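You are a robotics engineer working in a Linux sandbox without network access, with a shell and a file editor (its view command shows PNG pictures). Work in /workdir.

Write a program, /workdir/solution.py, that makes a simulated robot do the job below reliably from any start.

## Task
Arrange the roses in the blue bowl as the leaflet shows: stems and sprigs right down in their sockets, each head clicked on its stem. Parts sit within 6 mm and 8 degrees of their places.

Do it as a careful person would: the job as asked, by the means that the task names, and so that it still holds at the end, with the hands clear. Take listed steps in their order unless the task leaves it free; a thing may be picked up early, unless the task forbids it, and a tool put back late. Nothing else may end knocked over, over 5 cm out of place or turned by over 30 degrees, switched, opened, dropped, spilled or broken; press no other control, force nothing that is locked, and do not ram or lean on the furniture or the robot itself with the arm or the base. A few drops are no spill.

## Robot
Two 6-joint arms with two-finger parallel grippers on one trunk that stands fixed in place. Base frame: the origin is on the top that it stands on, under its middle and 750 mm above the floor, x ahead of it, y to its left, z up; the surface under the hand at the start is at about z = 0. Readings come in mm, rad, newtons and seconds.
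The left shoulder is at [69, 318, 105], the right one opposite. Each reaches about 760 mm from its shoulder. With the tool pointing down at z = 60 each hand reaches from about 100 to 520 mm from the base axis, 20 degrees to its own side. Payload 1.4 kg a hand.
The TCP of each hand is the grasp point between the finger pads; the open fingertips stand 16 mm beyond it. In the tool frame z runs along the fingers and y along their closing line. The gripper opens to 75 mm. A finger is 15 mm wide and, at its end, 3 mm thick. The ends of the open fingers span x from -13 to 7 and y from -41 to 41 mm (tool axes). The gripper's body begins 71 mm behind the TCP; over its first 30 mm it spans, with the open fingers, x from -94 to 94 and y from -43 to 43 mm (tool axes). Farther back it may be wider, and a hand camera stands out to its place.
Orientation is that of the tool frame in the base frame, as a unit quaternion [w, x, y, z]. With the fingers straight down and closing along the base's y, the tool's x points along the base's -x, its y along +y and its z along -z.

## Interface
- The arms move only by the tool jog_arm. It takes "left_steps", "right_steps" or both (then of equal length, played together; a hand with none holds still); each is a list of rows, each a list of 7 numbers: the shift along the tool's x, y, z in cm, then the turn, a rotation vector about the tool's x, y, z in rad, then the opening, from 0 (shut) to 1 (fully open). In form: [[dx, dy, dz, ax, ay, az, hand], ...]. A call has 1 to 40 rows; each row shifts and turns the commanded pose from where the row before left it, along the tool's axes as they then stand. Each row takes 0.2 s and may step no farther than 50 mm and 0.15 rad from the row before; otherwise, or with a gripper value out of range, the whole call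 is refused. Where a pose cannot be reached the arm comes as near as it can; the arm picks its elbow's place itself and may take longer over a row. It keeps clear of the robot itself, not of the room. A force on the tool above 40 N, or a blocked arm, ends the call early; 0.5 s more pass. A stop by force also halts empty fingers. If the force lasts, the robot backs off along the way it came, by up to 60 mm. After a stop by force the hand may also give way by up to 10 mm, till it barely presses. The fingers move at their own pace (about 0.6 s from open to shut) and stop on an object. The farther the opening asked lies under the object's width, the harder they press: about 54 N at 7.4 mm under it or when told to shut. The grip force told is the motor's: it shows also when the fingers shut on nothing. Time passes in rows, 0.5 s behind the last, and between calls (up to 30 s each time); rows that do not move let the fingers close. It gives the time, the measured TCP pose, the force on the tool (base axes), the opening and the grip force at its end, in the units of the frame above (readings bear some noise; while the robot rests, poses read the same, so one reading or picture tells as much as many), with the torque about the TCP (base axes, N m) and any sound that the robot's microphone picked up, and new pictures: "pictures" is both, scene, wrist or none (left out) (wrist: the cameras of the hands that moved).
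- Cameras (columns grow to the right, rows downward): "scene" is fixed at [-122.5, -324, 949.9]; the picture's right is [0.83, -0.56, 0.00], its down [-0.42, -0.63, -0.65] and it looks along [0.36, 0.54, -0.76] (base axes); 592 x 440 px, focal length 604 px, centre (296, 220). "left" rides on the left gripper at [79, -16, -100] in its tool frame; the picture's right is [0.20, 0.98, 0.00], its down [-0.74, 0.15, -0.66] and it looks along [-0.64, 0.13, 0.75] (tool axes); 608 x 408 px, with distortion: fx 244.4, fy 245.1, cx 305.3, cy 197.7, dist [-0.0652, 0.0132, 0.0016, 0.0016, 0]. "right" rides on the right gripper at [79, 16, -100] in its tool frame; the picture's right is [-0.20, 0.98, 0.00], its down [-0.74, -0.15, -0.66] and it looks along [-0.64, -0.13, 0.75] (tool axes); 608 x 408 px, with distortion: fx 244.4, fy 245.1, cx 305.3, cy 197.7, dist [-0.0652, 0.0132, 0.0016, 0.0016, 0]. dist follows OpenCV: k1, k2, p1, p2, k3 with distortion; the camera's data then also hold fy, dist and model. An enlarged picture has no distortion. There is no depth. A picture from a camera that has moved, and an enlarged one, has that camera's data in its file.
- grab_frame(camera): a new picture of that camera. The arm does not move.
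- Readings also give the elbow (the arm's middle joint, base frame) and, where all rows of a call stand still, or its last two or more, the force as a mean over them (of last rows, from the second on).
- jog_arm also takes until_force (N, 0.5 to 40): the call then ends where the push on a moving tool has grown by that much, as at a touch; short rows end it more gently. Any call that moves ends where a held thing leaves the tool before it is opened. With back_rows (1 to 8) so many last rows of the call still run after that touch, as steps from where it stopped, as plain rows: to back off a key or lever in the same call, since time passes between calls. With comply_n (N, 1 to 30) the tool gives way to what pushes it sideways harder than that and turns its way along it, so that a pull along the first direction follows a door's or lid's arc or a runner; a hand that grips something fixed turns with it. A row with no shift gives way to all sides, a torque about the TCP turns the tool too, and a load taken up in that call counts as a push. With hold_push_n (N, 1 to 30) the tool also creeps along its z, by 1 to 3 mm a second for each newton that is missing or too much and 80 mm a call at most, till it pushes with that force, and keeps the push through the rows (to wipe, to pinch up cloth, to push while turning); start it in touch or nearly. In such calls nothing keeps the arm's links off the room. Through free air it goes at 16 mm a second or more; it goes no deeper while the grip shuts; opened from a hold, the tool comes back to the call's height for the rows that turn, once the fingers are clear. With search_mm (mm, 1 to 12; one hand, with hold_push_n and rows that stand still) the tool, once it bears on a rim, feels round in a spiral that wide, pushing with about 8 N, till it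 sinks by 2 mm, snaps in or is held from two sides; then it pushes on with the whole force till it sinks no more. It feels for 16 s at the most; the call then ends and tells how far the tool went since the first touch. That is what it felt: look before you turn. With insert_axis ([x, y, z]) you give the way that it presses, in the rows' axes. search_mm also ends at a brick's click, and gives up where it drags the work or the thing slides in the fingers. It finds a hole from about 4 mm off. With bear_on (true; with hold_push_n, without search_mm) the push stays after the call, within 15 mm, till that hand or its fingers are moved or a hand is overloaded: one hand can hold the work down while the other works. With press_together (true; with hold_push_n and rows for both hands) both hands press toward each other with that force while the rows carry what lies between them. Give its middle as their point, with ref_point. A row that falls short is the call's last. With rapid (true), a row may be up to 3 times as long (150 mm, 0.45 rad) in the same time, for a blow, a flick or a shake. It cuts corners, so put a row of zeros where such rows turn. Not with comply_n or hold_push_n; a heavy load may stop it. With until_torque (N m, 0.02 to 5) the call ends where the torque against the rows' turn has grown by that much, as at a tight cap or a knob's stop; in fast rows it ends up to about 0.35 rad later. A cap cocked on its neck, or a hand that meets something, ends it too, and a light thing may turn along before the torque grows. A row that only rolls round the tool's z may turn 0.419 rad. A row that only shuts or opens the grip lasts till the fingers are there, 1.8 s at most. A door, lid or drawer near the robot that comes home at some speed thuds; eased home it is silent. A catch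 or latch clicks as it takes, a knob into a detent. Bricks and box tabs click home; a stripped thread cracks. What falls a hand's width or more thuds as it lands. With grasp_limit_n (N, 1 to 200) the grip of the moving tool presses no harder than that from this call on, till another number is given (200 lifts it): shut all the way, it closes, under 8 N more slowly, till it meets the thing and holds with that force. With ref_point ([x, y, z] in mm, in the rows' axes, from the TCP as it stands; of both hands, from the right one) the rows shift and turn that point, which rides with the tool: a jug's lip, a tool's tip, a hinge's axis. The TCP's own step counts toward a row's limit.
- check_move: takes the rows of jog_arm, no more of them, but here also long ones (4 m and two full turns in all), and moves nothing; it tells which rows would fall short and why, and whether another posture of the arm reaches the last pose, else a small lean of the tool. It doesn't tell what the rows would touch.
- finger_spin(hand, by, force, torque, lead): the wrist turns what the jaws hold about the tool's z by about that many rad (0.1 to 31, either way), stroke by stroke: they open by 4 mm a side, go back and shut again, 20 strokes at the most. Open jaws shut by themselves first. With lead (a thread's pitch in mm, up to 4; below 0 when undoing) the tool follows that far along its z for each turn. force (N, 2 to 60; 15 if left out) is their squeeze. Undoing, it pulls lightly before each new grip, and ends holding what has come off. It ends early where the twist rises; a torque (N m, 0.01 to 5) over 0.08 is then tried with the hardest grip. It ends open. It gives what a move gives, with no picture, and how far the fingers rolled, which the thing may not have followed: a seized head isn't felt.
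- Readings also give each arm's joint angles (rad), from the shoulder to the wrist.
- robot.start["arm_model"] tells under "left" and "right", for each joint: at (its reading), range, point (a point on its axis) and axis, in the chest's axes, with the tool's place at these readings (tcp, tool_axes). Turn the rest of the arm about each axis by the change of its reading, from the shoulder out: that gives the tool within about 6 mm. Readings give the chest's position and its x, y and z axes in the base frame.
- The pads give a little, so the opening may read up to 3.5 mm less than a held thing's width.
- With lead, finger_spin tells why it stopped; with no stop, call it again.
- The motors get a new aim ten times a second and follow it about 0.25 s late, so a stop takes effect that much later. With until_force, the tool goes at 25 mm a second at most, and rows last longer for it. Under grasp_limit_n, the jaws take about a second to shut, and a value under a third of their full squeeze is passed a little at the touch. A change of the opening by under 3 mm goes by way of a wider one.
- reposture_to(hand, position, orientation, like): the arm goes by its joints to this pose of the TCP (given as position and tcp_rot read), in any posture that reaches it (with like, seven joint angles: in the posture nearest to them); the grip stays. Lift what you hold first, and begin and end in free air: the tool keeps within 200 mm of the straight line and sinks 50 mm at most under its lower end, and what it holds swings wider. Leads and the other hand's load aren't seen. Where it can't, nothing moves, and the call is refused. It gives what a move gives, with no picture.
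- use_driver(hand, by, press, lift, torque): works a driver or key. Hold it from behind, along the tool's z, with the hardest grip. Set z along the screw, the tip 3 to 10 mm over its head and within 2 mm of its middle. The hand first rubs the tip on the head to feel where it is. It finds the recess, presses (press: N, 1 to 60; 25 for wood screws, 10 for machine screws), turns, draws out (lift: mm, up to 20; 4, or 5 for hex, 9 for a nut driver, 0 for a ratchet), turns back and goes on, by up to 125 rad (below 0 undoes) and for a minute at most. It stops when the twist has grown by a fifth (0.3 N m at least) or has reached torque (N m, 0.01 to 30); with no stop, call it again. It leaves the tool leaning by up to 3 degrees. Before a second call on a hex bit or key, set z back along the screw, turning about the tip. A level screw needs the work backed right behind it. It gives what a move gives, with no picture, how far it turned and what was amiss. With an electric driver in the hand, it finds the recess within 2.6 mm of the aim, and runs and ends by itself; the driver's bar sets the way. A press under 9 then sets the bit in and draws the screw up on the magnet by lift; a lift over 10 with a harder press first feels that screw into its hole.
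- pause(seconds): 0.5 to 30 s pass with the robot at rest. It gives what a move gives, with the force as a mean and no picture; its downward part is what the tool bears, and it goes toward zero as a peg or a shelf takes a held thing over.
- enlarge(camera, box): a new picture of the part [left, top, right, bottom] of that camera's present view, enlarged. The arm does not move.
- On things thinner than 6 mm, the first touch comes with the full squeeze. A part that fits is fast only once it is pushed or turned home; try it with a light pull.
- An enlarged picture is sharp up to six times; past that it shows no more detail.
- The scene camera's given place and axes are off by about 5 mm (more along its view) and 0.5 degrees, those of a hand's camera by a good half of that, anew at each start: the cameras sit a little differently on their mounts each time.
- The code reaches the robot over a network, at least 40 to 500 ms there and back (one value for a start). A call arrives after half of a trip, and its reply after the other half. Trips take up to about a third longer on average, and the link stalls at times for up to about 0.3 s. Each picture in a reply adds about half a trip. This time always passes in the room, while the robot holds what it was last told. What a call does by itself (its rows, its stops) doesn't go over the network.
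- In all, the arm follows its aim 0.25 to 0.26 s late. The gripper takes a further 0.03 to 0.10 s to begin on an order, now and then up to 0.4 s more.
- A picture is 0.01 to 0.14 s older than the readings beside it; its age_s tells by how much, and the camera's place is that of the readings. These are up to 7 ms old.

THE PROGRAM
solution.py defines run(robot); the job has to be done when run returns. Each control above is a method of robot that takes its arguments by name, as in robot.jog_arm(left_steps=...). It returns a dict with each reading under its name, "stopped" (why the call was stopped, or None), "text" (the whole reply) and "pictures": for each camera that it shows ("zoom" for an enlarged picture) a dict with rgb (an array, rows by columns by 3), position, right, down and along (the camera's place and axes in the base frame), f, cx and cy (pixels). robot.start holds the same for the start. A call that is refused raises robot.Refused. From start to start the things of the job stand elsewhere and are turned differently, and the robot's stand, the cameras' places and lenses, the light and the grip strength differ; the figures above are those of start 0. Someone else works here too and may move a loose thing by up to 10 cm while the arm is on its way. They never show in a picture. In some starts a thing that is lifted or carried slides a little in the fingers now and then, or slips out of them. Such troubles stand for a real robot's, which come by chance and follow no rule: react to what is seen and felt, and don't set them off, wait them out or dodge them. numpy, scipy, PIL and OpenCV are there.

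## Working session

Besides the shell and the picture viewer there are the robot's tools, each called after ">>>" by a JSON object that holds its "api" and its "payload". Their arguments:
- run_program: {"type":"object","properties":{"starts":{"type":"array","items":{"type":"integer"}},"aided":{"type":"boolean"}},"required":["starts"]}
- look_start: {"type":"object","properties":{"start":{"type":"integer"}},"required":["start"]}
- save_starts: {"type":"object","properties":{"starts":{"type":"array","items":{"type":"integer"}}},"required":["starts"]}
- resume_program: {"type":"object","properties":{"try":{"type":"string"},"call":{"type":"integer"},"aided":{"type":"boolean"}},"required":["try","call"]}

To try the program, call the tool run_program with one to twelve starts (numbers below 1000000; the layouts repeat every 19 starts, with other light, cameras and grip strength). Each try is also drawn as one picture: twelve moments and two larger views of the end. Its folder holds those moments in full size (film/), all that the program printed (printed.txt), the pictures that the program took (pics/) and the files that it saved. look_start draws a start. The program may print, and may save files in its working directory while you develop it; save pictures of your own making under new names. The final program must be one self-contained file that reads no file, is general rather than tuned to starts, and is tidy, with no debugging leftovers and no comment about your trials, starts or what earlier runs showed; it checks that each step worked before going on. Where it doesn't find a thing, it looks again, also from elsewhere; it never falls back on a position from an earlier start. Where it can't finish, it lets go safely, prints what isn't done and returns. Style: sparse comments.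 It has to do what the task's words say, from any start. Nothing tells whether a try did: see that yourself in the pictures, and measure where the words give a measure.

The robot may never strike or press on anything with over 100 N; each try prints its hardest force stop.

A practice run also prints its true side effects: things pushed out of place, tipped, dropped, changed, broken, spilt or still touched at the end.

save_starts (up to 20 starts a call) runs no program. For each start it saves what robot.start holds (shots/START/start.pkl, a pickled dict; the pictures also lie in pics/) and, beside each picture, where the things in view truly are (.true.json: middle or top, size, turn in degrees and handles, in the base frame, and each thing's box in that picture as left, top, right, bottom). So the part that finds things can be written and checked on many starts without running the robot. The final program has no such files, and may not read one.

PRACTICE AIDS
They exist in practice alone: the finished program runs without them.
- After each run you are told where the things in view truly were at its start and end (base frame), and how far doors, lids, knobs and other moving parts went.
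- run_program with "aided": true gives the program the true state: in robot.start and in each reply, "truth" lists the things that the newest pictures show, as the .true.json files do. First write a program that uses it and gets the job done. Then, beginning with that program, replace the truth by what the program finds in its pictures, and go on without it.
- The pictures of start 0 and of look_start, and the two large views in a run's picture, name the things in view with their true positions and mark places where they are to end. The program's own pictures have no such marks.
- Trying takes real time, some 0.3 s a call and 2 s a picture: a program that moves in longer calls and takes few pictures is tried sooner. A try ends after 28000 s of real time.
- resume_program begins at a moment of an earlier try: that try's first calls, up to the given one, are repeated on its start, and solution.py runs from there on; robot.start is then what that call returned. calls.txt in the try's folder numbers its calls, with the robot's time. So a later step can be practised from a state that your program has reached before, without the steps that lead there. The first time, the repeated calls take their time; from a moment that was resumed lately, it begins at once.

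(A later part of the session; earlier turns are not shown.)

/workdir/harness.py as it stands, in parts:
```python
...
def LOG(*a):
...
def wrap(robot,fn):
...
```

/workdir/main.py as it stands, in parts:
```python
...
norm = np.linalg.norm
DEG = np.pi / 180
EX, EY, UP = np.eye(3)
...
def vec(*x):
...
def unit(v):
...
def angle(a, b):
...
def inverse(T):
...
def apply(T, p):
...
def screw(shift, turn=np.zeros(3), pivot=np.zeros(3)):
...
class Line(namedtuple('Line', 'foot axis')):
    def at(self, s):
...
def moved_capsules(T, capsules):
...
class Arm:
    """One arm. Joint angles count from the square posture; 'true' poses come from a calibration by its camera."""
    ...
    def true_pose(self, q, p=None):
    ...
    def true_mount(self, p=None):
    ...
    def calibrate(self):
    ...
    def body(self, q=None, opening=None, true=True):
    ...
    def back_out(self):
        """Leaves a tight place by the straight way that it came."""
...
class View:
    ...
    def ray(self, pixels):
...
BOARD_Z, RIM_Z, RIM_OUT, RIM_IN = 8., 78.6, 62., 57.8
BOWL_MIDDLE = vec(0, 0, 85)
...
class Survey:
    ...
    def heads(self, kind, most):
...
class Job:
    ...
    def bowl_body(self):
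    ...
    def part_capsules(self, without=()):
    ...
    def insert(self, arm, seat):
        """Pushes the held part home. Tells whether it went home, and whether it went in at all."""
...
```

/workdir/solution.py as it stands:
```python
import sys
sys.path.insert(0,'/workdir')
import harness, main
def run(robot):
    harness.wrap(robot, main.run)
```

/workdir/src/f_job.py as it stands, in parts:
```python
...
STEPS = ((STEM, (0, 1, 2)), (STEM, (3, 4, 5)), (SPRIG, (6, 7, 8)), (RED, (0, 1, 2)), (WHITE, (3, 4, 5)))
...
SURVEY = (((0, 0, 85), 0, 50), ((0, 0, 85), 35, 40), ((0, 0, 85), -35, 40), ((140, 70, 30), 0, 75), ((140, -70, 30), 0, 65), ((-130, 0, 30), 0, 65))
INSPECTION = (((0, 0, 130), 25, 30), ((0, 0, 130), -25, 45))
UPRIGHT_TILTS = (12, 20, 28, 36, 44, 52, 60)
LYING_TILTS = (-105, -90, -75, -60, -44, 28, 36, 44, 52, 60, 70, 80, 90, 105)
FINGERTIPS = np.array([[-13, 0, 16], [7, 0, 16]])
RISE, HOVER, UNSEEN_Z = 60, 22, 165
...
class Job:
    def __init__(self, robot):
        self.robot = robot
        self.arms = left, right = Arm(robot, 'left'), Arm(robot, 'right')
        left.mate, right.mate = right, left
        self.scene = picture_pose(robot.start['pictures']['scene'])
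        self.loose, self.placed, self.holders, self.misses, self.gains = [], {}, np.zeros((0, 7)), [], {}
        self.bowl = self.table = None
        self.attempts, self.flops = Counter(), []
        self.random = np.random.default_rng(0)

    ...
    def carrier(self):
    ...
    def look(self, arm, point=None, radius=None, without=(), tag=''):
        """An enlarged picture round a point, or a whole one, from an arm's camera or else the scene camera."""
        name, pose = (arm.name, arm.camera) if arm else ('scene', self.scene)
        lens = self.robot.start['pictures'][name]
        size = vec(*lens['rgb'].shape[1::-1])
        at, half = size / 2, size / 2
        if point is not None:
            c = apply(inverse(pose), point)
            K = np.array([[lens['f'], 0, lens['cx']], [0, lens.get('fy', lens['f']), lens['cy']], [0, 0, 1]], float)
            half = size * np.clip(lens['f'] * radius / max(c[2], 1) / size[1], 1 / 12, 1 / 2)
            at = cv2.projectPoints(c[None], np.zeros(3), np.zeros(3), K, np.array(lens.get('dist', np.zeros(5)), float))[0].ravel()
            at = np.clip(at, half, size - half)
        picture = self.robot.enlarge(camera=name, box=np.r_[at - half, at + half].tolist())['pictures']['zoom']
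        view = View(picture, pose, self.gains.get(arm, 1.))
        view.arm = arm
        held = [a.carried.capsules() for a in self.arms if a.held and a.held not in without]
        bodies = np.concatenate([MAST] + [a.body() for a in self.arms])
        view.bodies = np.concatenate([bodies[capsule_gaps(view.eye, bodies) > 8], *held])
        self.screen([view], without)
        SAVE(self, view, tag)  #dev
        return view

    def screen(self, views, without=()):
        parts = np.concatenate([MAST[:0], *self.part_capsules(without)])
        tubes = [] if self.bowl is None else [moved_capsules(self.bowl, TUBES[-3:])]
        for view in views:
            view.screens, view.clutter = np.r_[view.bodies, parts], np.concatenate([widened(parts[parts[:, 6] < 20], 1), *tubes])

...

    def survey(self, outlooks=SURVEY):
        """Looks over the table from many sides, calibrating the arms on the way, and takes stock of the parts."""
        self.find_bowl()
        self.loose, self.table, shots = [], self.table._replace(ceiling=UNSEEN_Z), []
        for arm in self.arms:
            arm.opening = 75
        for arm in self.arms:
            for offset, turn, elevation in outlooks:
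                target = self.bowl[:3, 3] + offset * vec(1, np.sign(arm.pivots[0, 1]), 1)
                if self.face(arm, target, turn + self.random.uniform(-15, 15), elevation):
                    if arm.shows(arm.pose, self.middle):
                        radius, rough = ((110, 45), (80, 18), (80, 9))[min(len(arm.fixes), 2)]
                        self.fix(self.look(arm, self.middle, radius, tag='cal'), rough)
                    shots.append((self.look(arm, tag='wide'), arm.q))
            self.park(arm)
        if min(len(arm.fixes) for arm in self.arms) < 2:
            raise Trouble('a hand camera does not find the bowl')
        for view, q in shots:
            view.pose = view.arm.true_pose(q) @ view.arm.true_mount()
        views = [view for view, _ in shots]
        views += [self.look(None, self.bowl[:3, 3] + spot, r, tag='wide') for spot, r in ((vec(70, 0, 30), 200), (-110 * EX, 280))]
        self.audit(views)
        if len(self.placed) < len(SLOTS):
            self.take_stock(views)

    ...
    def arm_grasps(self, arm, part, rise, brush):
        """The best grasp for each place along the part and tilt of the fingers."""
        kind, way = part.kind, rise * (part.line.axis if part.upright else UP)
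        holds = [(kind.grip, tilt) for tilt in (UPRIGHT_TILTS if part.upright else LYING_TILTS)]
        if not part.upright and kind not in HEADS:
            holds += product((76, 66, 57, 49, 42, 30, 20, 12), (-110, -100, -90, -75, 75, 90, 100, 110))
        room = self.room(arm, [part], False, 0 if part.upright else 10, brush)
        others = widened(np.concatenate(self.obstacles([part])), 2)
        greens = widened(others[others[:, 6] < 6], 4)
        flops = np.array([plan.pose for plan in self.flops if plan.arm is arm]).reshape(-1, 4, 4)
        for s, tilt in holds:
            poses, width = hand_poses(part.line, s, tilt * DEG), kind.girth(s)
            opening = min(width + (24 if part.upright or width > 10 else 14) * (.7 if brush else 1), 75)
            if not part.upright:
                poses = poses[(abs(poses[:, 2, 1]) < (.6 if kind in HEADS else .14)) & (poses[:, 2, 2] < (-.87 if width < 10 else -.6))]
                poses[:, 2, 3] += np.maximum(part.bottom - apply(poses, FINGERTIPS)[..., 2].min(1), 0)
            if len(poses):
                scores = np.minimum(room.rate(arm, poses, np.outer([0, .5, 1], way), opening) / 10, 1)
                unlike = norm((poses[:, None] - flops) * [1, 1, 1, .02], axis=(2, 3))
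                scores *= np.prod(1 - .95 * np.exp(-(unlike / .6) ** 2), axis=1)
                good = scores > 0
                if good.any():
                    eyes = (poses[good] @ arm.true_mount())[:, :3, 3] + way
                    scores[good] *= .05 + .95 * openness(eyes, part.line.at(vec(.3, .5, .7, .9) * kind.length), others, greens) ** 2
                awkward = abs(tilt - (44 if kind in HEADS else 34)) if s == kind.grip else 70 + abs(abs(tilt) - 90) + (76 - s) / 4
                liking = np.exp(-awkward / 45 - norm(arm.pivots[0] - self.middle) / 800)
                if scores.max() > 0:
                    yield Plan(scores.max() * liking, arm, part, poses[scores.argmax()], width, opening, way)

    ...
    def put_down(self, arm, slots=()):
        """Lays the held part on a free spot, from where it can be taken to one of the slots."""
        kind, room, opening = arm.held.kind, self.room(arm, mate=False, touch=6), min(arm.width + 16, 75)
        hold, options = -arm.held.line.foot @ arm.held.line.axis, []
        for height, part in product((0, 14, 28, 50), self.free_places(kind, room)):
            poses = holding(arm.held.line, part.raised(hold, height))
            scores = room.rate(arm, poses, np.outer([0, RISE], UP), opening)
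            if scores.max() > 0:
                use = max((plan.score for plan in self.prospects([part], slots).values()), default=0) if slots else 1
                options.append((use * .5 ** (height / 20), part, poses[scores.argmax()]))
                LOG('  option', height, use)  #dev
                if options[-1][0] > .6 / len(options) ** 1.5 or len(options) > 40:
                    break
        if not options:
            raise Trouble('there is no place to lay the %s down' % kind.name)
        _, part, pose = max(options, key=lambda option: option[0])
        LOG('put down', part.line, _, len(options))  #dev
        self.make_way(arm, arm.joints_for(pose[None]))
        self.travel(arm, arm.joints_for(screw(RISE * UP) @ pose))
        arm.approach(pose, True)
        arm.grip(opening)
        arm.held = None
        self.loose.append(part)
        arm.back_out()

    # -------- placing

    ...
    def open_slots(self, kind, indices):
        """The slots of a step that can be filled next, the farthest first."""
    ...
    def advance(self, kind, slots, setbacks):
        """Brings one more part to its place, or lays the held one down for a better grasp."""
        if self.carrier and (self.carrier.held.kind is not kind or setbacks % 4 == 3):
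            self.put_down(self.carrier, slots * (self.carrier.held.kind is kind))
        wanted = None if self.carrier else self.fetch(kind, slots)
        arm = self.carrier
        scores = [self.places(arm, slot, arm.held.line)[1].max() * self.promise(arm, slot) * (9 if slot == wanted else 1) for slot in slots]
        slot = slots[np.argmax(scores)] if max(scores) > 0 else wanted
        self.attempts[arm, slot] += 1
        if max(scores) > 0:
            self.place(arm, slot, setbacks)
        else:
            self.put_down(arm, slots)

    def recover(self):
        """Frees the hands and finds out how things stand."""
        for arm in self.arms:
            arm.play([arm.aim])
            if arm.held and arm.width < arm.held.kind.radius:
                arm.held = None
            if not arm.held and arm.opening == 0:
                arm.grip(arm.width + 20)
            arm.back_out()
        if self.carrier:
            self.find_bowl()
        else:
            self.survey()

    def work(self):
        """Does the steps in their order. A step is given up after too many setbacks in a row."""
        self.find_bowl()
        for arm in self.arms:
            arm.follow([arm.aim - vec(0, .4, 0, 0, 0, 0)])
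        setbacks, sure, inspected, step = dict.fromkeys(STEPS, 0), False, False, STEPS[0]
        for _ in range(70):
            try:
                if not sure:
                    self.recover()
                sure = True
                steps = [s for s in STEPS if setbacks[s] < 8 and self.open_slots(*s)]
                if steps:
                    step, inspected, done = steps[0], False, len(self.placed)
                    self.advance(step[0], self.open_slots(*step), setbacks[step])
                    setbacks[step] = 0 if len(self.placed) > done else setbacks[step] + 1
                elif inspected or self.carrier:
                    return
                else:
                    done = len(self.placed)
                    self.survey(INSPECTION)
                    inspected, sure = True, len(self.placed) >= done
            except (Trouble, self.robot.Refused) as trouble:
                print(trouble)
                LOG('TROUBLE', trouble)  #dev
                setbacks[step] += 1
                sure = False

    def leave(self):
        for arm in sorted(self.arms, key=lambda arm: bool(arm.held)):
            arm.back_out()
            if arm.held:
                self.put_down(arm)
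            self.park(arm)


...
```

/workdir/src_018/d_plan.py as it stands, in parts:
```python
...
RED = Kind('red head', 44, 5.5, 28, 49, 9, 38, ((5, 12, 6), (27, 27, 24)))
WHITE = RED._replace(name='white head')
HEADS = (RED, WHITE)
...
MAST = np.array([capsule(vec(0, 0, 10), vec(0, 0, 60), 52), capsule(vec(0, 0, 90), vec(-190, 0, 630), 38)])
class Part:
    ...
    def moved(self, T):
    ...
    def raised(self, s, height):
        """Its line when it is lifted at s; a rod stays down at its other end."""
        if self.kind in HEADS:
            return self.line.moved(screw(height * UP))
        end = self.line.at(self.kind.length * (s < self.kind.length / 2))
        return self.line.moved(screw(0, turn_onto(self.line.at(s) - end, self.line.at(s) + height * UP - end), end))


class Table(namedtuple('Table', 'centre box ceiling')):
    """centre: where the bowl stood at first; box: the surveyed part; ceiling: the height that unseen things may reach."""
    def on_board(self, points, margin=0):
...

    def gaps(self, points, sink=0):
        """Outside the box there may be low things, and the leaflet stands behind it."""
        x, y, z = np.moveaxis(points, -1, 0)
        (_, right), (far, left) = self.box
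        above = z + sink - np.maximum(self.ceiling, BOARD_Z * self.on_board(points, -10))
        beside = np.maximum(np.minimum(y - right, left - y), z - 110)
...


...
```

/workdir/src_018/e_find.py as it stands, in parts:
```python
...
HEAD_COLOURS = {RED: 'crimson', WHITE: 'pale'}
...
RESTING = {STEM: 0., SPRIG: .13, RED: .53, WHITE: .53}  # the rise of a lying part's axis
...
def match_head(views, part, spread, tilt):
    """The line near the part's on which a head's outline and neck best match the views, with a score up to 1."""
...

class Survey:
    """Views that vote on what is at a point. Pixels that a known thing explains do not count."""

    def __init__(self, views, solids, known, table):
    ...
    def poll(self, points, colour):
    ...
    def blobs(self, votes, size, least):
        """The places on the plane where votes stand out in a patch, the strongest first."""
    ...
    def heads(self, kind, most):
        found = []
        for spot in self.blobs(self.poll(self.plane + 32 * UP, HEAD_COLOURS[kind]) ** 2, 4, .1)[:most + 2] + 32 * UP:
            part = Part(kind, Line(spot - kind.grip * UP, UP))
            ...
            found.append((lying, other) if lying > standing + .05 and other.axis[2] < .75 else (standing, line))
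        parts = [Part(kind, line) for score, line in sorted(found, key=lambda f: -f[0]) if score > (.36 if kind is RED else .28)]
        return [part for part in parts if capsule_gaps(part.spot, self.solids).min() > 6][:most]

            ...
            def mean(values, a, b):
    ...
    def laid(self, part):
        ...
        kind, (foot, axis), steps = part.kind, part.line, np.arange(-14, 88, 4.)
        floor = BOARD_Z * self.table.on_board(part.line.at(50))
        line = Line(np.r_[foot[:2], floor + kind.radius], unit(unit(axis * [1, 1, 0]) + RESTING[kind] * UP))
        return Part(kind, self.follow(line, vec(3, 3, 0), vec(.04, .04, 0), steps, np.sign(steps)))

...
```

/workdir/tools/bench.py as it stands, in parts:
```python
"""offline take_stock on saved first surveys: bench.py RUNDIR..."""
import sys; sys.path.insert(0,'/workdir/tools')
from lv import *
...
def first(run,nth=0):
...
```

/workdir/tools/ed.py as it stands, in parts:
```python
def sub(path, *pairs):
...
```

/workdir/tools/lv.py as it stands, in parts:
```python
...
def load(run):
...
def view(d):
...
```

View /tmp/a.png

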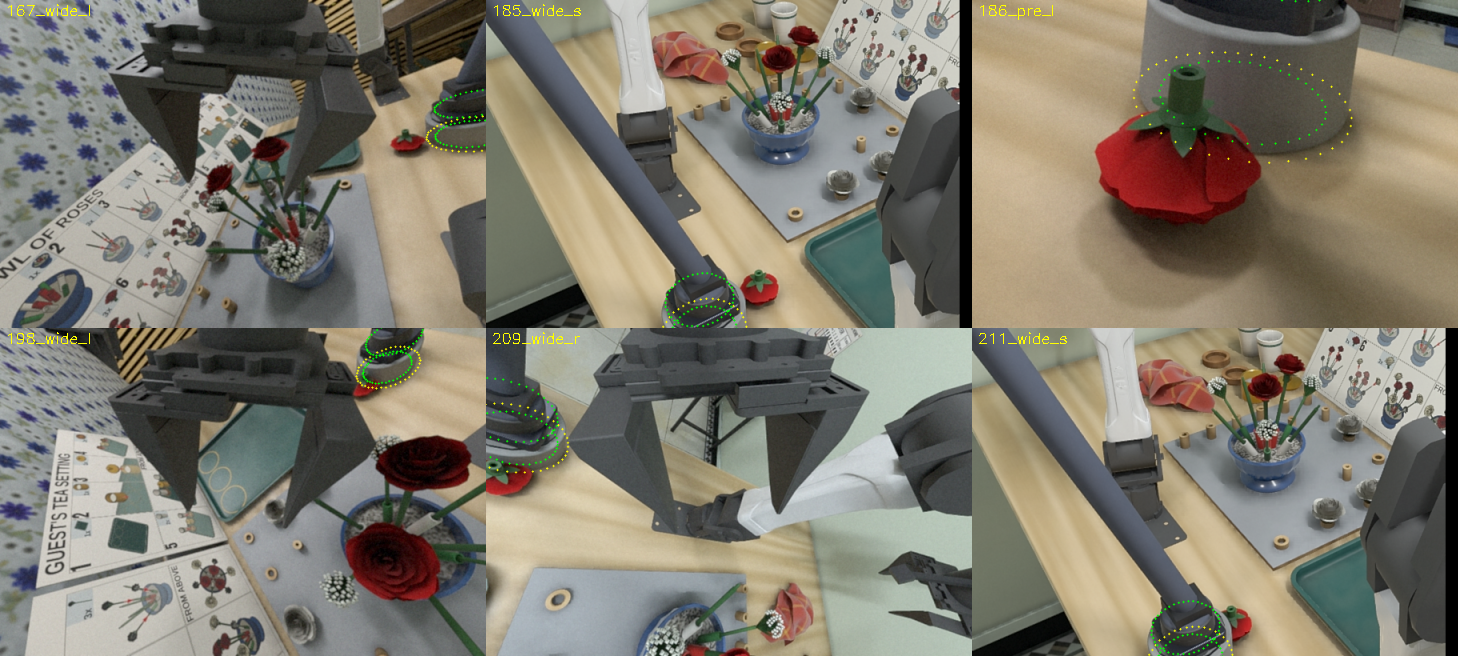

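```bash
cd /workdir && cat > /tmp/e2.py <<'EOF'
import sys; sys.path.insert(0,'/workdir/tools')
from ed import sub
sub('src/e_find.py',
'''class Survey:
''','''def resting_head(views, kind, spot, spread, floor, likely):
    """The best match near a spot for a head that stands, lies or is upside down; 'likely' is the rise that is expected."""
    tries = []
    for rise, height, tilt in ((1, 28, 0), (RESTING[kind], 20, 1.5), (-1, 16, 0)):
        axis = vec(np.sqrt(1 - rise ** 2), 0, rise)
        part = Part(kind, Line(np.r_[spot[:2], floor + height] - kind.grip * axis, axis))
        score, line = match_head(views, part, vec(spread, spread, len(views) > 1), tilt)
        tries.append((score - .07 * (abs(rise - likely) > .23), Part(kind, line)))
    LOG('head', kind.name, spot, [(round(t[0], 2), t[1].spot.round(), t[1].line.axis) for t in tries])  #dev
    return max(tries, key=lambda t: t[0])


class Survey:
''',
('''        found = []
        for spot in self.blobs(self.poll(self.plane + 32''','''        return [part for part in parts if capsule_gaps'''),
'''        spots = self.blobs(self.poll(self.plane + 29 * UP, HEAD_COLOURS[kind]) ** 2, 4, .1)[:most + 2]
        found = [resting_head(self.views, kind, spot, 5, self.table.floor(spot), 1) for spot in spots]
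        parts = [part for score, part in sorted(found, key=lambda f: -f[0]) if score > (.36 if kind is RED else .26)]
''',
'''self.solids).min() > 6][:most]''','''self.solids).min() > 0][:most]''',
'''        floor = BOARD_Z * self.table.on_board(part.line.at(50))
        line = Line(np.r_[foot[:2], floor + kind.radius]''','''        line = Line(np.r_[foot[:2], self.table.floor(part.line.at(50)) + kind.radius]''')
sub('src/d_plan.py',
'''    def gaps(self, points, sink=0):
        """Outside''','''    def floor(self, points, margin=0):
        return BOARD_Z * self.on_board(points, margin)

    def gaps(self, points, sink=0):
        """Outside''',
'''BOARD_Z * self.on_board(points, -10))''','''self.floor(points, -10))''')
EOF
python3 /tmp/e2.py && ./build.sh && cat > /tmp/h1.py <<'EOF'
import sys; sys.path.insert(0,'/workdir/tools')
from lv import *
import glob,os
main.LOG=lambda *a: L.append(a)
for run in sys.argv[1:]:
    run=os.path.basename(run)
    try: D=load(run)
    except Exception as e: continue
    for d in D.values():
        if 'pre' in d['name'] and d['loose']:
            v=view(d); c=v.ray(v.size/2); p=min(d['loose'],key=lambda p:angle(p.line.at(p.kind.length*.55)-v.eye,c))
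            if p.kind.name.endswith('head'):
                kind=RED if p.kind.name[0]=='r' else WHITE; tb=Table(apply(d['bowl'],BOWL_MIDDLE),None,0); L=[]
                sc,q=resting_head([v],kind,p.spot,8,tb.floor(p.spot),p.line.axis[2])
                s=[t[0] for t in L[-1][3]]
                if not p.upright or s[0]-max(s[1:])<.06 or s[0]<.35 or norm((q.spot-p.spot)[:2])>8: print(run,d['name'],kind.name[0],p.spot.round(),p.line.axis,'->',np.array(s),(q.spot-p.spot).round(),q.line.axis,flush=True)
                else: print('.',end='')
EOF
python3 /tmp/h1.py runs/018_start* runs/017_start* 2>&1 | cut -c1-200
```

```text
018_start100 087_pre_l r [485. 136.  38.] [0. 0. 1.] -> [0.   0.6  0.43] [ 10.  -6. -10.] [-0.15 -0.99 -0.05]
...018_start100 115_pre_l w [401.  53.  39.] [0. 0. 1.] -> [0.47 0.42 0.32] [ 0.  3. -3.] [0. 0. 1.]
.018_start100 129_pre_l w [483. 219.  37.] [0. 0. 1.] -> [0.34 0.3  0.29] [ 2.  7. -1.] [0. 0. 1.]
018_start102 089_pre_l r [489. 127.  38.] [0. 0. 1.] -> [0.   0.59 0.41] [ 11.  -3. -10.] [-0.09 -0.99  0.14]
....018_start102 126_pre_l w [323.  44.  39.] [0. 0. 1.] -> [0.62 0.57 0.33] [ 2.  2. -3.] [0. 0. 1.]
018_start102 133_pre_l w [488. 209.  37.] [0. 0. 1.] -> [0.4  0.34 0.36] [ 3. -0. -1.] [0. 0. 1.]
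018_start105 090_pre_l r [488. 122.  39.] [0. 0. 1.] -> [0.   0.47 0.35] [ 16.  -3. -11.] [ 0.03 -0.97  0.24]
018_start105 097_pre_l r [143.  80.  30.] [0. 0. 1.] -> [0.67 0.63 0.34] [14. -2. -2.] [0. 0. 1.]
..018_start105 122_pre_r w [404.  39.  41.] [0. 0. 1.] -> [0.49 0.47 0.33] [10. -1. -5.] [0. 0. 1.]
.018_start105 136_pre_l w [487. 205.  38.] [0. 0. 1.] -> [0.38 0.36 0.27] [ 5. -4. -2.] [0. 0. 1.]
018_start109 088_pre_l r [489. 144.  37.] [0. 0. 1.] -> [0.   0.61 0.34] [14. -3. -9.] [-0.04 -0.98  0.2 ]
...018_start109 116_pre_l w [405.  60.  40.] [0. 0. 1.] -> [0.4  0.41 0.28] [  5.   2. -12.] [0.84 0.31 0.45]
.018_start109 130_pre_l w [487. 227.  37.] [0. 0. 1.] -> [0.41 0.57 0.36] [-0.  3. -9.] [0.51 0.67 0.53]
018_start110 087_pre_l r [481. 118.  37.] [0. 0. 1.] -> [0.   0.54 0.35] [14. -4. -9.] [ 0.04 -0.98  0.2 ]
...018_start110 115_pre_l w [396.  34.  42.] [0. 0. 1.] -> [0.48 0.49 0.31] [ 23.   1. -14.] [ 0.78 -0.29  0.56]
....018_start111 110_pre_l r [502. 111.  37.] [0. 0. 1.] -> [0.8  0.68 0.42] [-25.   6.  -1.] [0. 0. 1.]
...018_start111 156_pre_l w [410.  52.  39.] [0. 0. 1.] -> [0.42 0.41 0.29] [ 2. -2. -3.] [0. 0. 1.]
018_start112 091_pre_l r [504. 134.  38.] [0. 0. 1.] -> [0.   0.58 0.3 ] [ 13.  -5. -10.] [ 0.08 -0.98  0.2 ]
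.018_start112 105_pre_l r [504.  50.  38.] [0. 0. 1.] -> [0.8  0.75 0.61] [-2.  3. -2.] [0. 0. 1.]
.018_start112 131_pre_l w [420.  51.  39.] [0. 0. 1.] -> [0.36 0.39 0.25] [  4.   3. -11.] [0.81 0.34 0.48]
.018_start112 145_pre_l w [503. 216.  37.] [0. 0. 1.] -> [0.36 0.36 0.28] [ 3.  1. -9.] [ 0.09 -0.8   0.59]
018_start113 072_pre_l r [494. 127.  38.] [0. 0. 1.] -> [0.   0.52 0.4 ] [ 15.  13. -10.] [0.07 0.81 0.58]
...018_start113 117_pre_r w [410.  44.  40.] [0. 0. 1.] -> [0.42 0.41 0.36] [ 1.  2. -4.] [0. 0. 1.]
018_start113 124_pre_l w [328.  44.  38.] [0. 0. 1.] -> [0.54 0.51 0.31] [-0.  2. -2.] [0. 0. 1.]
.018_start120 072_pre_l r [428. 189.  37.] [0. 0. 1.] -> [0.   0.43 0.43] [11. 13. -9.] [-0.32  0.88  0.35]
.018_start120 101_pre_l r [55. 88. 30.] [0. 0. 1.] -> [ 0.25 -0.07 -0.11] [ 20. -42.  -2.] [0. 0. 1.]
.018_start120 186_pre_l r [69. 25. 28.] [0. 0. 1.] -> [0.65 0.64 0.78] [ -4. -15. -12.] [ 0.  0. -1.]
..018_start120 351_pre_l w [422. 265.  48.] [-0.49 -0.69  0.53] -> [0.41 0.62 0.35] [  2.   4. -20.] [0.59 0.62 0.51]
018_start120 352_pre_r w [103. 133.  25.] [-0.84  0.1   0.53] -> [0.3 0.5 0.3] [13. -8. -5.] [0.78 0.24 0.58]
018_start120 379_pre_l w [114. 123.  21.] [-0.29 -0.8   0.53] -> [0.17 0.57 0.19] [ 0. -1. -1.] [-0.22 -0.82  0.53]
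018_start120 380_pre_r w [104.  62.  25.] [-0.82  0.2   0.53] -> [0.16 0.34 0.09] [  4. -23.  -5.] [-0.84  0.3   0.44]
018_start120 406_pre_l w [105.  14.  36.] [ 0.05 -0.83  0.55] -> [0.24 0.61 0.21] [  2.  11. -16.] [-0.59 -0.41  0.7 ]
018_start120 432_pre_l w [108.  18.  28.] [-0.5  -0.71  0.5 ] -> [0.19 0.48 0.17] [-0.  6. -8.] [-0.74 -0.45  0.5 ]
018_start120 433_pre_r w [303. 127.  33.] [ 0.5  -0.68  0.53] -> [0.35 0.74 0.36] [14. 20. -5.] [ 0.78 -0.22  0.58]
018_start120 460_pre_r w [316. 147.  29.] [ 0.68 -0.49  0.55] -> [0.33 0.72 0.27] [ 4.  3. -1.] [ 0.76 -0.36  0.54]
018_start96 095_pre_l r [495. 207.  37.] [0. 0. 1.] -> [0.   0.6  0.42] [11. -3. -9.] [-0.18 -0.98 -0.05]
......018_start98 087_pre_l r [498. 143.  37.] [0. 0. 1.] -> [0.   0.53 0.29] [12. -4. -9.] [ 0.09 -0.95  0.3 ]
....018_start98 126_pre_l w [333.  59.  36.] [0. 0. 1.] -> [0.51 0.48 0.37] [-2.  1. -0.] [0. 0. 1.]
.017_start101 088_pre_l r [454. 193.  37.] [0. 0. 1.] -> [0.   0.58 0.37] [13. -5. -9.] [ 0.08 -0.97  0.21]
017_start101 095_pre_l r [79. 96. 30.] [0. 0. 1.] -> [0.71 0.73 0.49] [-23.   1. -10.] [-0.71  0.43  0.55]
.....017_start101 150_pre_r w [110. 133.  25.] [ 0.85 -0.04  0.53] -> [0.28 0.71 0.24] [-7. 13. -5.] [0.58 0.61 0.54]
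017_start101 173_pre_r w [101. 140.  21.] [0.44 0.81 0.39] -> [0.13 0.49 0.14] [ 3.  1. -1.] [0.66 0.51 0.55]
017_start101 185_pre_r w [122. 101.  25.] [-0.75  0.39  0.53] -> [0.25 0.67 0.21] [ 1. -1. -5.] [-0.61  0.34  0.72]
017_start103 094_pre_l r [500. 129.  37.] [0. 0. 1.] -> [0.   0.4  0.22] [13. 11. -9.] [0.53 0.71 0.45]
...017_start103 141_pre_r w [415.  45.  39.] [0. 0. 1.] -> [0.43 0.45 0.27] [ 14.   1. -11.] [ 0.88 -0.07  0.46]
017_start103 148_pre_l w [499. 212.  37.] [0. 0. 1.] -> [0.41 0.37 0.31] [ 0.  2. -1.] [0. 0. 1.]
017_start103 155_pre_l w [333.  46.  37.] [0. 0. 1.] -> [0.5  0.47 0.33] [-1.  1. -1.] [0. 0. 1.]
017_start104 098_pre_l r [460. 122.  38.] [0. 0. 1.] -> [0.   0.47 0.18] [ 22.  -8. -10.] [ 0.03 -0.84  0.55]
..017_start104 134_pre_l r [450.  52.  37.] [0. 0. 1.] -> [0.82 0.77 0.66] [-0. -0. -1.] [0. 0. 1.]
017_start104 141_pre_l w [366.  52.  39.] [0. 0. 1.] -> [0.49 0.47 0.26] [-2.  3. -3.] [0. 0. 1.]
..017_start107 079_pre_l r [498. 146.  39.] [0. 0. 1.] -> [0.   0.53 0.55] [  9.  -0. -15.] [ 0.  0. -1.]
...017_start107 116_pre_l w [414.  63.  42.] [0. 0. 1.] -> [0.54 0.49 0.26] [ 1.  3. -6.] [0. 0. 1.]
..017_start108 087_pre_l r [452. 143.  38.] [0. 0. 1.] -> [0.   0.62 0.38] [ 11.  -3. -10.] [-0.2  -0.98  0.08]
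..017_start108 108_pre_l r [130. 104.  30.] [0. 0. 1.] -> [0.78 0.75 0.48] [-0.  1. -2.] [0. 0. 1.]
...017_start95 096_pre_l r [491. 148.  37.] [0. 0. 1.] -> [0.   0.59 0.36] [12. -5. -9.] [-0.   -0.99  0.15]
...017_start95 124_pre_l w [407.  65.  40.] [0. 0. 1.] -> [0.5  0.47 0.32] [ 0.  2. -4.] [0. 0. 1.]
017_start95 131_pre_l w [325.  65.  38.] [0. 0. 1.] -> [0.6  0.55 0.21] [ 2.  3. -2.] [0. 0. 1.]
017_start95 138_pre_l w [478. 244.  39.] [0. 0. 1.] -> [0.5  0.49 0.4 ] [ 2.  1. -3.] [0. 0. 1.]
017_start97 093_pre_l r [494. 187.  38.] [0. 0. 1.] -> [0.   0.54 0.35] [ 14.  -1. -10.] [ 0.4  -0.75  0.53]
......017_start99 074_pre_l r [501. 187.  37.] [0. 0. 1.] -> [0.   0.47 0.33] [10. 12. -9.] [-0.35  0.9   0.26]
..017_start99 113_pre_r r [192. 111.  21.] [-0.84  0.09  0.53] -> [0.37 0.99 0.36] [-3.  4. -1.] [-0.8   0.17  0.57]
017_start99 120_pre_l w [417. 105.  39.] [0. 0. 1.] -> [0.49 0.44 0.25] [ 2.  2. -3.] [0. 0. 1.]
.017_start99 134_pre_l w [499. 271.  36.] [0. 0. 1.] -> [0.45 0.44 0.24] [ 2. -2. -0.] [0. 0. 1.]
```

```bash
cd /workdir && cat > /tmp/h2.py <<'EOF'
import sys; sys.path.insert(0,'/workdir/tools')
from bench import *
main.LOG=lambda *a: L.append(a)
for arg in sys.argv[1:]:
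    run,_,nth=os.path.basename(arg).partition(':')
    try: j,vs=first(run,int(nth or 0))
    except Exception as e: continue
    known = np.concatenate([moved_capsules(j.bowl, TUBES), *j.part_capsules()])
    s=Survey(vs, np.concatenate([j.bowl_body(), MAST] + [arm.body()[-3:] for arm in j.arms]), known, j.table); out=[]
    for kind in HEADS:
        L=[]; P=s.heads(kind,3)
        for a in L:
            sc=np.array([t[0] for t in a[3]]); k=sc.argmax()
            if sc.max()>.2 and (k or sc[0]-sc[1:].max()<.1 or sc[0]<.42): out.append('%s%s%s'%(kind.name[0],(a[3][k][1]-j.bowl[:3,3]).round().astype(int),sc))
    print(run[9:],nth,'; '.join(out),flush=True)
EOF
(python3 /tmp/h2.py runs/018_start* 018_start120:{2,3,4,5,6,10,11,12} > /tmp/o1.txt 2>&1 & python3 /tmp/h2.py runs/017_start* runs/015_start* > /tmp/o2.txt 2>&1; wait); cat /tmp/o1.txt /tmp/o2.txt | cut -c1-220
```

```text
100  r[ 12 252  24][0.28 0.21 0.15]; w[-244   64   28][0.26 0.26 0.08]
102  r[ -1 262  30][0.27 0.2  0.11]; w[177  13  37][0.38 0.27 0.16]; w[-229   52   23][0.18 0.24 0.1 ]
105  r[ 14 253  24][0.27 0.2  0.13]; w[177  14  38][0.41 0.3  0.19]; w[-231   55   19][0.15 0.22 0.09]
109  r[ 12 254  23][0.25 0.18 0.12]; w[177  15  37][0.39 0.3  0.18]
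110  r[ 13 254  23][0.25 0.2  0.13]
111  r[ 14 252  25][0.25 0.17 0.12]; w[-229  140   20][0.33 0.36 0.3 ]
112  r[ 14 251  24][0.31 0.21 0.16]
113  r[ 14 252  25][0.24 0.17 0.12]; w[178  14  37][0.39 0.26 0.14]
120  r[ 11 253  25][0.3  0.2  0.16]; w[177  15  37][0.41 0.27 0.15]; w[-243 -273   30][0.28 0.23 0.07]
96  r[ 12 253  24][0.28 0.2  0.18]
98  r[ 12 253  24][0.22 0.14 0.09]; w[179  16  36][0.33 0.24 0.2 ]
120 2 r[ 12 254  25][0.28 0.22 0.17]; r[-182 -245   16][0.41 0.38 0.62]; w[179  17  36][0.36 0.22 0.18]; w[-233 -250   28][0.36 0.34 0.17]
120 3 r[  4 241  32][0.31 0.25 0.16]; r[-182 -245   16][0.46 0.41 0.7 ]; w[178  16  39][0.38 0.24 0.18]
120 4 r[-202 -246   16][0.37 0.44 0.54]; r[ 13 255  24][0.31 0.21 0.19]; w[-239 -241   30][0.3  0.23 0.11]
120 5 r[ 12 255  24][0.31 0.22 0.19]; r[-202 -247   17][0.38 0.42 0.51]; w[178  16  39][0.39 0.29 0.22]
120 6 r[-202 -246   17][0.42 0.45 0.62]; r[  9 249  28][0.28 0.22 0.18]; w[178  17  38][0.39 0.3  0.2 ]; w[-238 -252   31][0.35 0.27 0.26]
120 10 r[ 11 254  24][0.26 0.18 0.16]; r[-202 -246   16][0.35 0.42 0.58]; w[-135 -134   21][0.33 0.49 0.25]; w[-232 -268   22][0.24 0.29 0.1 ]
120 11 r[  9 250  26][0.29 0.21 0.15]; r[-202 -247   17][0.41 0.47 0.61]; w[-138 -233   22][0.3  0.48 0.2 ]; w[-242 -250   27][0.24 0.08 0.08]
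120 12 r[-202 -246   17][0.41 0.46 0.6 ]; r[ 12 255  24][0.27 0.2  0.13]; w[-140 -233   20][0.3  0.49 0.2 ]; w[-244 -251   25][0.25 0.22 0.09]
101  r[ 15 252  25][0.29 0.2  0.16]; w[-257 -242   30][0.28 0.22 0.12]
103  r[ 15 253  24][0.22 0.15 0.1 ]; w[177  13  38][0.39 0.28 0.15]; w[-232   52   21][0.2  0.27 0.13]
104  r[ 14 254  24][0.26 0.17 0.12]; w[177  14  38][0.39 0.24 0.18]
107  r[ 12 252  25][0.25 0.15 0.12]; w[175  15  39][0.39 0.27 0.19]; w[-231   54   19][0.14 0.24 0.09]
108  r[ 13 254  24][0.27 0.21 0.17]
95  r[ 13 253  25][0.25 0.17 0.12]; w[-230  139   19][0.3  0.33 0.21]; w[-274 -199   21][0.17 0.22 0.04]
97  r[  9 253  24][0.3  0.22 0.16]; w[176  16  37][0.43 0.33 0.18]
99  r[-130 -145   22][0.38 0.55 0.25]; r[ 15 250  27][0.27 0.23 0.13]
48  r[ 15 251  26][0.23 0.18 0.11]; w[176  13  38][0.35 0.24 0.13]; w[-232   52   19][0.15 0.24 0.08]
49  r[  0 259  31][0.28 0.23 0.13]
50  r[ -2 265  29][0.26 0.17 0.09]
61  r[-131 -146   21][0.39 0.56 0.26]; r[ 12 253  24][0.28 0.21 0.17]
63  r[ 13 252  24][0.28 0.18 0.15]
65  r[ -2 263  31][0.28 0.23 0.13]; w[-222   74   28][0.22 0.22 0.13]; w[-228  142   20][0.34 0.41 0.34]
```

```bash
cd /workdir && cat > /tmp/e3.py <<'EOF'
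import sys; sys.path.insert(0,'/workdir/tools')
from ed import sub
sub('src/e_find.py','self.solids).min() > 0][:most]','self.solids).min() > 5][:most]','(.36 if kind is RED else .26)','(.36 if kind is RED else .28)',
'''def resting_head(views, kind, spot, spread, floor, likely):
    """The best match near a spot for a head that stands, lies or is upside down; 'likely' is the rise that is expected."""
''','''def resting_head(views, kind, spot, floor):
    """The best match near a spot for a head that stands, lies or is upside down, and its score."""
''','vec(spread, spread, len(views) > 1), tilt)','vec(5, 5, 1), tilt)','.07 * (abs(rise - likely) > .23)','.07 * (rise < 1)',
'kind, spot, 5, self.table.floor(spot), 1)','kind, spot, self.table.floor(spot))')
sub('src/d_plan.py',
'''        """Its line when it is lifted at s; a rod stays down at its other end."""
        if self.kind in HEADS:
            return self.line.moved(screw(height * UP))
''','''        """Its line when it is lifted at s. A rod stays down at its other end, and a lying head has its neck raised."""
        if self.kind in HEADS:
            return self.line.moved(screw(height / 2 * UP, unit(np.cross(UP, self.line.axis)) * min(height, 24) * DEG, self.spot))
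''')
sub('src/f_job.py',
'LYING_TILTS = (-105,','LYING_TILTS = (-142, -132, -105,',
'''        self.bowl = self.table = None
''','''        self.bowl, self.table, self.anchored, self.sure = None, None, False, False
''',
'''        bodies = np.concatenate([MAST] + [a.body() for a in self.arms])
''','''        bodies = np.concatenate([a.body() for a in self.arms])
''',
'np.r_[view.bodies, parts], np','np.r_[MAST, view.bodies, parts], np',
'''    def survey(self, outlooks=SURVEY):''','''    def anchor(self):
        """Shifts the frame so that the arms' stands, and with them the mast, lie where the robot has them."""
        shift = -np.mean([arm.params[9:12] for arm in self.arms], 0) * [1, 1, 0]
        move, self.anchored = screw(shift), True
        self.bowl, self.scene = move @ self.bowl, move @ self.scene
        self.table = Table(self.table.centre + shift, self.table.box + shift[:2], UNSEEN_Z)
        for arm in self.arms:
            arm.fixes = [(q, move @ camera, pivot + shift, covariance) for q, camera, pivot, covariance in arm.fixes]
            arm.calibrate()
        LOG('anchor', shift, self.middle, [arm.params[9:12] for arm in self.arms])  #dev

    def survey(self, outlooks=SURVEY):''',
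'''        for view, q in shots:
            view.pose = view.arm.true_pose(q) @ view.arm.true_mount()
''','''        if not self.anchored:
            self.anchor()
        for view, q in shots:
            pose = view.arm.true_pose(q) @ view.arm.true_mount()
            view.pose, view.bodies = pose, moved_capsules(pose @ inverse(view.pose), view.bodies)
''',
'''                poses[:, 2, 3] += np.maximum(part.bottom - apply''','''                poses[:, 2, 3] += np.maximum(max(part.bottom, self.table.floor(part.spot)) - apply''',
'''        self.loose.append(part)
        arm.back_out()
''','''        self.loose.append(part)
        self.sure = kind not in HEADS  # a head rolls
        arm.back_out()
''',
'''            self.put_down(self.carrier, slots * (self.carrier.held.kind is kind))
''','''            return self.put_down(self.carrier, slots * (self.carrier.held.kind is kind))
''',
('''        setbacks, sure, inspected, step =''','''    def leave(self):'''),'''        setbacks, inspected, step = dict.fromkeys(STEPS, 0), False, STEPS[0]
        for _ in range(80):
            try:
                if not self.sure:
                    self.recover()
                done = len(self.placed)
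                steps = [s for s in STEPS if setbacks[s] < 11 and self.open_slots(*s)]
                if steps:
                    step, inspected = steps[0], False
                    self.advance(step[0], self.open_slots(*step), setbacks[step])
                    setbacks[step] = 0 if len(self.placed) > done else setbacks[step] + 1
                elif inspected or self.carrier:
                    return
                else:
                    self.survey(INSPECTION)
                    inspected, self.sure = True, len(self.placed) >= done
            except (Trouble, self.robot.Refused) as trouble:
                print(trouble)
                LOG('TROUBLE', trouble)  #dev
                setbacks[step] += 1
                self.sure = False

''',
'''        else:
            self.survey()

''','''        else:
            self.survey()
        self.sure = True

''')
EOF
python3 /tmp/e3.py && ./build.sh && cat /tmp/dr.sh && ls runs/018_start120/job* && grep -n "Job.__new__\|class .*Stub\|class " /tmp/dry*.py tools/*.py | head
```

```text
#!/bin/bash
# dr.sh tag n [lying]
export DRY=/tmp/dry_$1; python3 /workdir/tools/stub.py $2 "${3:-{\}}" > /tmp/dry_$1.txt 2>&1
echo "== $1 $2: $(grep -c seated $DRY/out.txt) seated; $(tail -1 $DRY/out.txt | cut -d']' -f1); low: $(grep ' plan ' $DRY/out.txt | awk '$(NF-3)<0.12{printf "%s%s/%s%s:%s ",$5,$NF,substr($(NF-2),1,1),int($(NF-1)),$(NF-3)}') w: $(grep ' stage ' $DRY/out.txt | awk '$NF<2.5{printf "%s:%s ",$5,$NF}')"
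grep -E 'TROUBLE|put down|Error' $DRY/out.txt | cut -c1-160 | head -8
runs/018_start120/job064.pkl
runs/018_start120/job092.pkl
runs/018_start120/job1044.pkl
runs/018_start120/job1063.pkl
runs/018_start120/job1125.pkl
runs/018_start120/job1187.pkl
runs/018_start120/job120.pkl
runs/018_start120/job1205.pkl
runs/018_start120/job1268.pkl
runs/018_start120/job147.pkl
runs/018_start120/job181.pkl
runs/018_start120/job207.pkl
runs/018_start120/job234.pkl
runs/018_start120/job263.pkl
runs/018_start120/job293.pkl
runs/018_start120/job319.pkl
runs/018_start120/job347.pkl
runs/018_start120/job411.pkl
runs/018_start120/job436.pkl
runs/018_start120/job498.pkl
runs/018_start120/job554.pkl
runs/018_start120/job624.pkl
runs/018_start120/job681.pkl
runs/018_start120/job736.pkl
runs/018_start120/job791.pkl
runs/018_start120/job848.pkl
runs/018_start120/job903.pkl
runs/018_start120/job933.pkl
runs/018_start120/job963.pkl
runs/018_start120/job981.pkl
tools/bench.py:13:    j=Job.__new__(Job); j.bowl=g[-1]['bowl']; j.table=Table(apply(j.bowl,BOWL_MIDDLE),None,0); j.arms=ARMS; j.loose=[]; j.holders=[]; j.misses=[]
tools/stub.py:4:class Stub:
tools/stub.py:5:    class Refused(Exception): pass
tools/stub.py:32:class FS:grep: /tmp/dry*.py: No such file or directory
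```

```bash
cd /workdir && python3 - <<'EOF'
import sys; sys.path.insert(0,'/workdir/tools')
from ed import sub
sub('src/f_job.py','''            arm.calibrate()
        LOG('anchor\'''','''            arm.params[9:12] += shift
            arm.calibrate()
        LOG('anchor\'''')
EOF
./build.sh; cat > sol_resume.py <<'EOF'
import sys, pickle
sys.path.insert(0,'/workdir')
import harness, main
PKL='/workdir/runs/018_start120/job411.pkl'; START=120
def run(robot):
    real=robot.start; st=pickle.load(open('/workdir/shots/%d/start.pkl'%START,'rb'))
    class R:
        start=st; Refused=robot.Refused
        def __getattr__(s,n): return getattr(robot,n)
    def go(r):
        job=pickle.load(open(PKL,'rb')); job.robot=r; job.sure=False; job.anchored=getattr(job,'anchored',False)
        for a in job.arms: a.robot=r
        f=main.Arm.follow; n=[2]
        def follow(self,way):
            n[0]-=1
            return True if n[0]>=0 else f(self,way)
        fb=job.find_bowl; job.find_bowl=lambda: job.__dict__.pop('find_bowl')
        main.Arm.follow=follow; main.Job=lambda r:job
        if not job.anchored:
            shift=-main.np.mean([a.params[9:12] for a in job.arms],0)*[1,1,0]
            job.placed={k:p.moved(main.screw(shift)) for k,p in job.placed.items()}; job.anchor()
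        import builtins; harness.pickle=type('P',(),{'dump':staticmethod(lambda o,f: None if type(o).__name__=='Job' else pickle.dump(o,f))})
        main.run(r)
    harness.wrap(R(), go)
EOF
cp sol_resume.py solution.py; sed -n 409,413p runs/018_start120/calls.txt | cut -c1-150; (/tmp/dr.sh a 6 & /tmp/dr.sh b 4 "{}"; wait)
```

```text
409 648.0 s jog_arm
410 648.1 s enlarge
411 648.3 s enlarge
412 659.5 s check_move
413 666.5 s jog_arm
== b 4:  seated; ; low:  w: 
== a 6:  seated; ; low:  w: grep: /tmp/dry_b/out.txt: No such file or directory
grep: /tmp/dry_a/out.txt: No such file or directory
tail: cannot open '/tmp/dry_b/out.txt' for reading: No such file or directory
tail: cannot open '/tmp/dry_a/out.txt' for reading: No such file or directory
grep: /tmp/dry_b/out.txt: No such file or directory
grep: /tmp/dry_a/out.txt: No such file or directory
grep: /tmp/dry_b/out.txt: No such file or directory
grep: /tmp/dry_a/out.txt: No such file or directory
grep: /tmp/dry_b/out.txt: No such file or directory
grep: /tmp/dry_a/out.txt: No such file or directory
```

>>> {"api": "save_starts", "payload": {"starts": [120]}}

```text
shots/120: start.pkl, pics/000_scene.true.json, pics/000_right.true.json, pics/000_left.true.json
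```

```bash
cd /workdir && cat /tmp/dry_a.txt | tail -5; cat tools/stub.py
```

```text
    ~~~~~~~~~~~~~~~~~~~~~~~~~~~~~~~~~~~~~~~~~~~~~^^^^
  File "/workdir/solution.py", line 6, in run
    real=robot.start; st=pickle.load(open('/workdir/shots/%d/start.pkl'%START,'rb'))
                                     ~~~~^^^^^^^^^^^^^^^^^^^^^^^^^^^^^^^^^^^^^^^^^^
FileNotFoundError: [Errno 2] No such file or directory: '/workdir/shots/120/start.pkl'
import sys,os,shutil; sys.path.insert(0,'/workdir'); DRY=os.environ.get('DRY','/tmp/dry'); shutil.rmtree(DRY,True); os.makedirs(DRY); os.chdir(DRY)
import pickle,json,runpy,numpy as np,main as M,harness as H
from main import *
class Stub:
    class Refused(Exception): pass
    def __init__(s,n):
        s.start=pickle.load(open(f'/workdir/shots/{n}/start.pkl','rb')); s.start['truth']=json.load(open(f'/workdir/shots/{n}/pics/000_scene.true.json'))['things']
        s.a={h:M.Arm(s,h) for h in('left','right')}; s.T={h:a.fk(a.q) for h,a in s.a.items()}; s.r=dict(s.start); s.r['text']='clock: 0'; s.r['heard']='snap'; s.r['stopped']=None; s.w={}
    def jog_arm(s,**k):
        for h,a in s.a.items():
            for row in k.get(h+'_steps',[]):
                row=np.array(row); assert M.norm(row[:3])<=5 and M.norm(row[3:6])<=.15,row; s.T[h]=s.T[h]@M.frame(M.rot(row[3:6]),row[:3]*10); s.r[h+'_gripper_width']=row[6]*75 if row[6] else s.w[h]; s.r['clock']+=.2
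            q=np.zeros(7); q[a.JOINTS]=a.ik(s.T[h])*a.sign+a.SQUARE; s.r[h+'_joint angles']=q; s.r[h+'_position']=s.T[h][:3,3]
        s.r['clock']+=.7
        return dict(s.r)
    def check_move(s,**k): return {'text':'every row is in reach'}
    def enlarge(s,camera,box): return {'pictures':{'zoom':s.start['pictures'][camera]}}
st=Stub(int(sys.argv[1]))
def fix(self,view,rough=0):
    if view.arm: view.arm.fixes.append(0)
    return True
Job.fix=fix
def marks(v,l): 
    side=unit(np.cross(l.axis,v.eye-l.foot)); return [(0,side,0,.2),(50,side,0,.2)]
M.sight_foot=lambda v,p,r:marks(v,p.line); M.sight_stem=marks; M.sight_loose=lambda v,p:p.line; M.peg_first=lambda *a:False; M.SAVE=lambda *a:0
Job.check=lambda j,a,slot:M.LOG('seated',slot[0].name,slot[1]); Job.audit=lambda *a:None
T=st.start['truth']; stm=[t['centre'] for t in T if t['name']=='rose stem']; B=vec(min(x[0] for x in stm)+75,stm[0][1]-155,0)
def fb(self):
    if self.bowl is None: self.bowl=frame(p=B); self.table=Table(self.middle,self.middle[:2] + [[-400, -230], [200, 210]],165)
Job.find_bowl=fb
LYING=eval(sys.argv[2]) if len(sys.argv)>2 else {}
class FS:
    def __init__(s,*a): pass
    def rods(s,n,k):
        out=[]
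        for t in T:
            k={'rose stem':STEM,'green sprig':SPRIG,'red rose head':RED,'white rose head':WHITE}.get(t['name'])
            if k: out.append(Part(k,Line(vec(*t['centre'])-UP*k.length/2,UP)))
        for i,(f,a) in LYING.items(): out[i].line=Line(B+f,unit(vec(*a)))
        return out
    def heads(s,*a): return []
    def holders(s):
        tall=[B+(-75+52*k,155,0) for k in range(6)]+[B+(180,86,0),B+(110,93,0),B+(105,-80,0)]
        low=[B+(179,-152,0),B+(179,-69,0),B+(13,-152,0),B+(96,-152,0),B+(179,14,0)]
        return np.array([capsule(p,p+25*UP,10) for p in tall]+[capsule(p,p+8*UP,10) for p in low])
M.Survey=FS
Arm.bearing=lambda s,q,p,f:q
g=Job.grasp
def gr(self,plan): st.w[plan.arm.name]=plan.width; return g(self,plan)
Job.grasp=gr
runpy.run_path('/workdir/solution.py')['run'](st)
```

>>> {"api": "resume_program", "payload": {"try": "018_start120", "call": 411}}

```text
start 120: the program ran to its end; ended at 1170 s after 287 calls; force stops 0; side effects: rose head0 is still touched; picture: runs/023_start120/film.png
truly, at the start (base frame, mm): rose stem middle [192.0, 411.0, 69.0], turned -90.0 degrees; rose stem middle [244.0, 411.0, 69.0], turned -90.0 degrees; green sprig middle [447.0, 342.0, 68.0], turned -90.0 degrees; rose stem middle [296.0, 411.0, 69.0], turned -90.0 degrees; rose stem middle [348.0, 411.0, 69.0], turned -90.0 degrees; green sprig middle [375.0, 352.0, 68.0], turned -86.0 degrees; rose stem middle [400.0, 411.0, 69.0], turned -90.0 degrees; rose stem middle [452.0, 411.0, 69.0], turned -90.0 degrees; green sprig middle [372.0, 176.0, 68.0], turned -90.0 degrees; red rose head middle [71.0, 89.0, 22.0], turned -87.0 degrees; white rose head middle [280.0, 104.0, 30.0], turned -50.0 degrees;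 red rose head middle [446.0, 104.0, 30.0], turned -10.0 degrees; white rose head middle [363.0, 104.0, 30.0], turned 30.0 degrees; red rose head middle [446.0, 187.0, 30.0], turned 70.0 degrees; white rose head middle [446.0, 270.0, 30.0], turned 110.0 degrees; red cloth napkin middle [255.0, 608.0, 20.0], its own corners [[293.0, 595.0, 1.0], [289.0, 493.0, 1.0], [317.0, 550.0, 24.0], [251.0, 714.0, 1.0]], 20% lying open
truly, at the end (base frame, mm): rose stem middle [297.0, 204.0, 120.0], turned 169.0 degrees; rose stem middle [207.0, 256.0, 120.0], turned -156.0 degrees; green sprig middle [330.0, 256.0, 120.0], turned -46.0 degrees; rose stem middle [297.0, 308.0, 120.0], turned -52.0 degrees; rose stem middle [292.0, 256.0, 128.0], turned -133.0 degrees; green sprig middle [235.0, 310.0, 120.0], turned -53.0 degrees; rose stem middle [255.0, 278.0, 128.0], turned -105.0 degrees; rose stem middle [255.0, 235.0, 128.0], turned -165.0 degrees; green sprig middle [236.0, 202.0, 120.0], turned -173.0 degrees; white rose head middle [280.0, 104.0, 30.0], turned -50.0 degrees; red rose head middle [310.0, 256.0, 199.0], turned -64.0 degrees; white rose head middle [363.0, 104.0, 30.0], turned 30.0 degrees; red rose head middle [246.0, 219.0, 199.0], turned 0.0 degrees; white rose head middle [446.0, 270.0, 30.0], turned 110.0 degrees; red cloth napkin middle [255.0, 608.0, 20.0], its own corners [[293.0, 595.0, 1.0], [289.0, 493.0, 1.0], [317.0, 550.0, 24.0], [251.0, 714.0, 1.0]], 20% lying open; wooden cup holder middle [392.0, 671.0, 8.0], turned -90.0 degrees
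no red head is to be seen
no red head is to be seen
there is no place to lay the red head down
there is no place to lay the red head down
there is no place to lay the red head down
there is no place to lay the red head down
there is no place to lay the red head down
there is no place to lay the red head down
there is no place to lay the red head down
there is no place to lay the red head down
there is no place to lay the red head down
there is no place to lay the red head down
there is no place to lay the red head down
there is no place to lay the red head down
there is no place to lay the red head down
there is no place to lay the red head down
there is no place to lay the red head down
there is no place to lay the red head down
there is no place to lay the red head down
there is no place to lay the red head down
there is no place to lay the red head down
there is no place to lay the red head down
there is no place to lay the red head down
Not done: a red head for a red socket
Not done: a white head for a white socket
Not done: a white head for a white socket
Not done: a white head for a white socket
```

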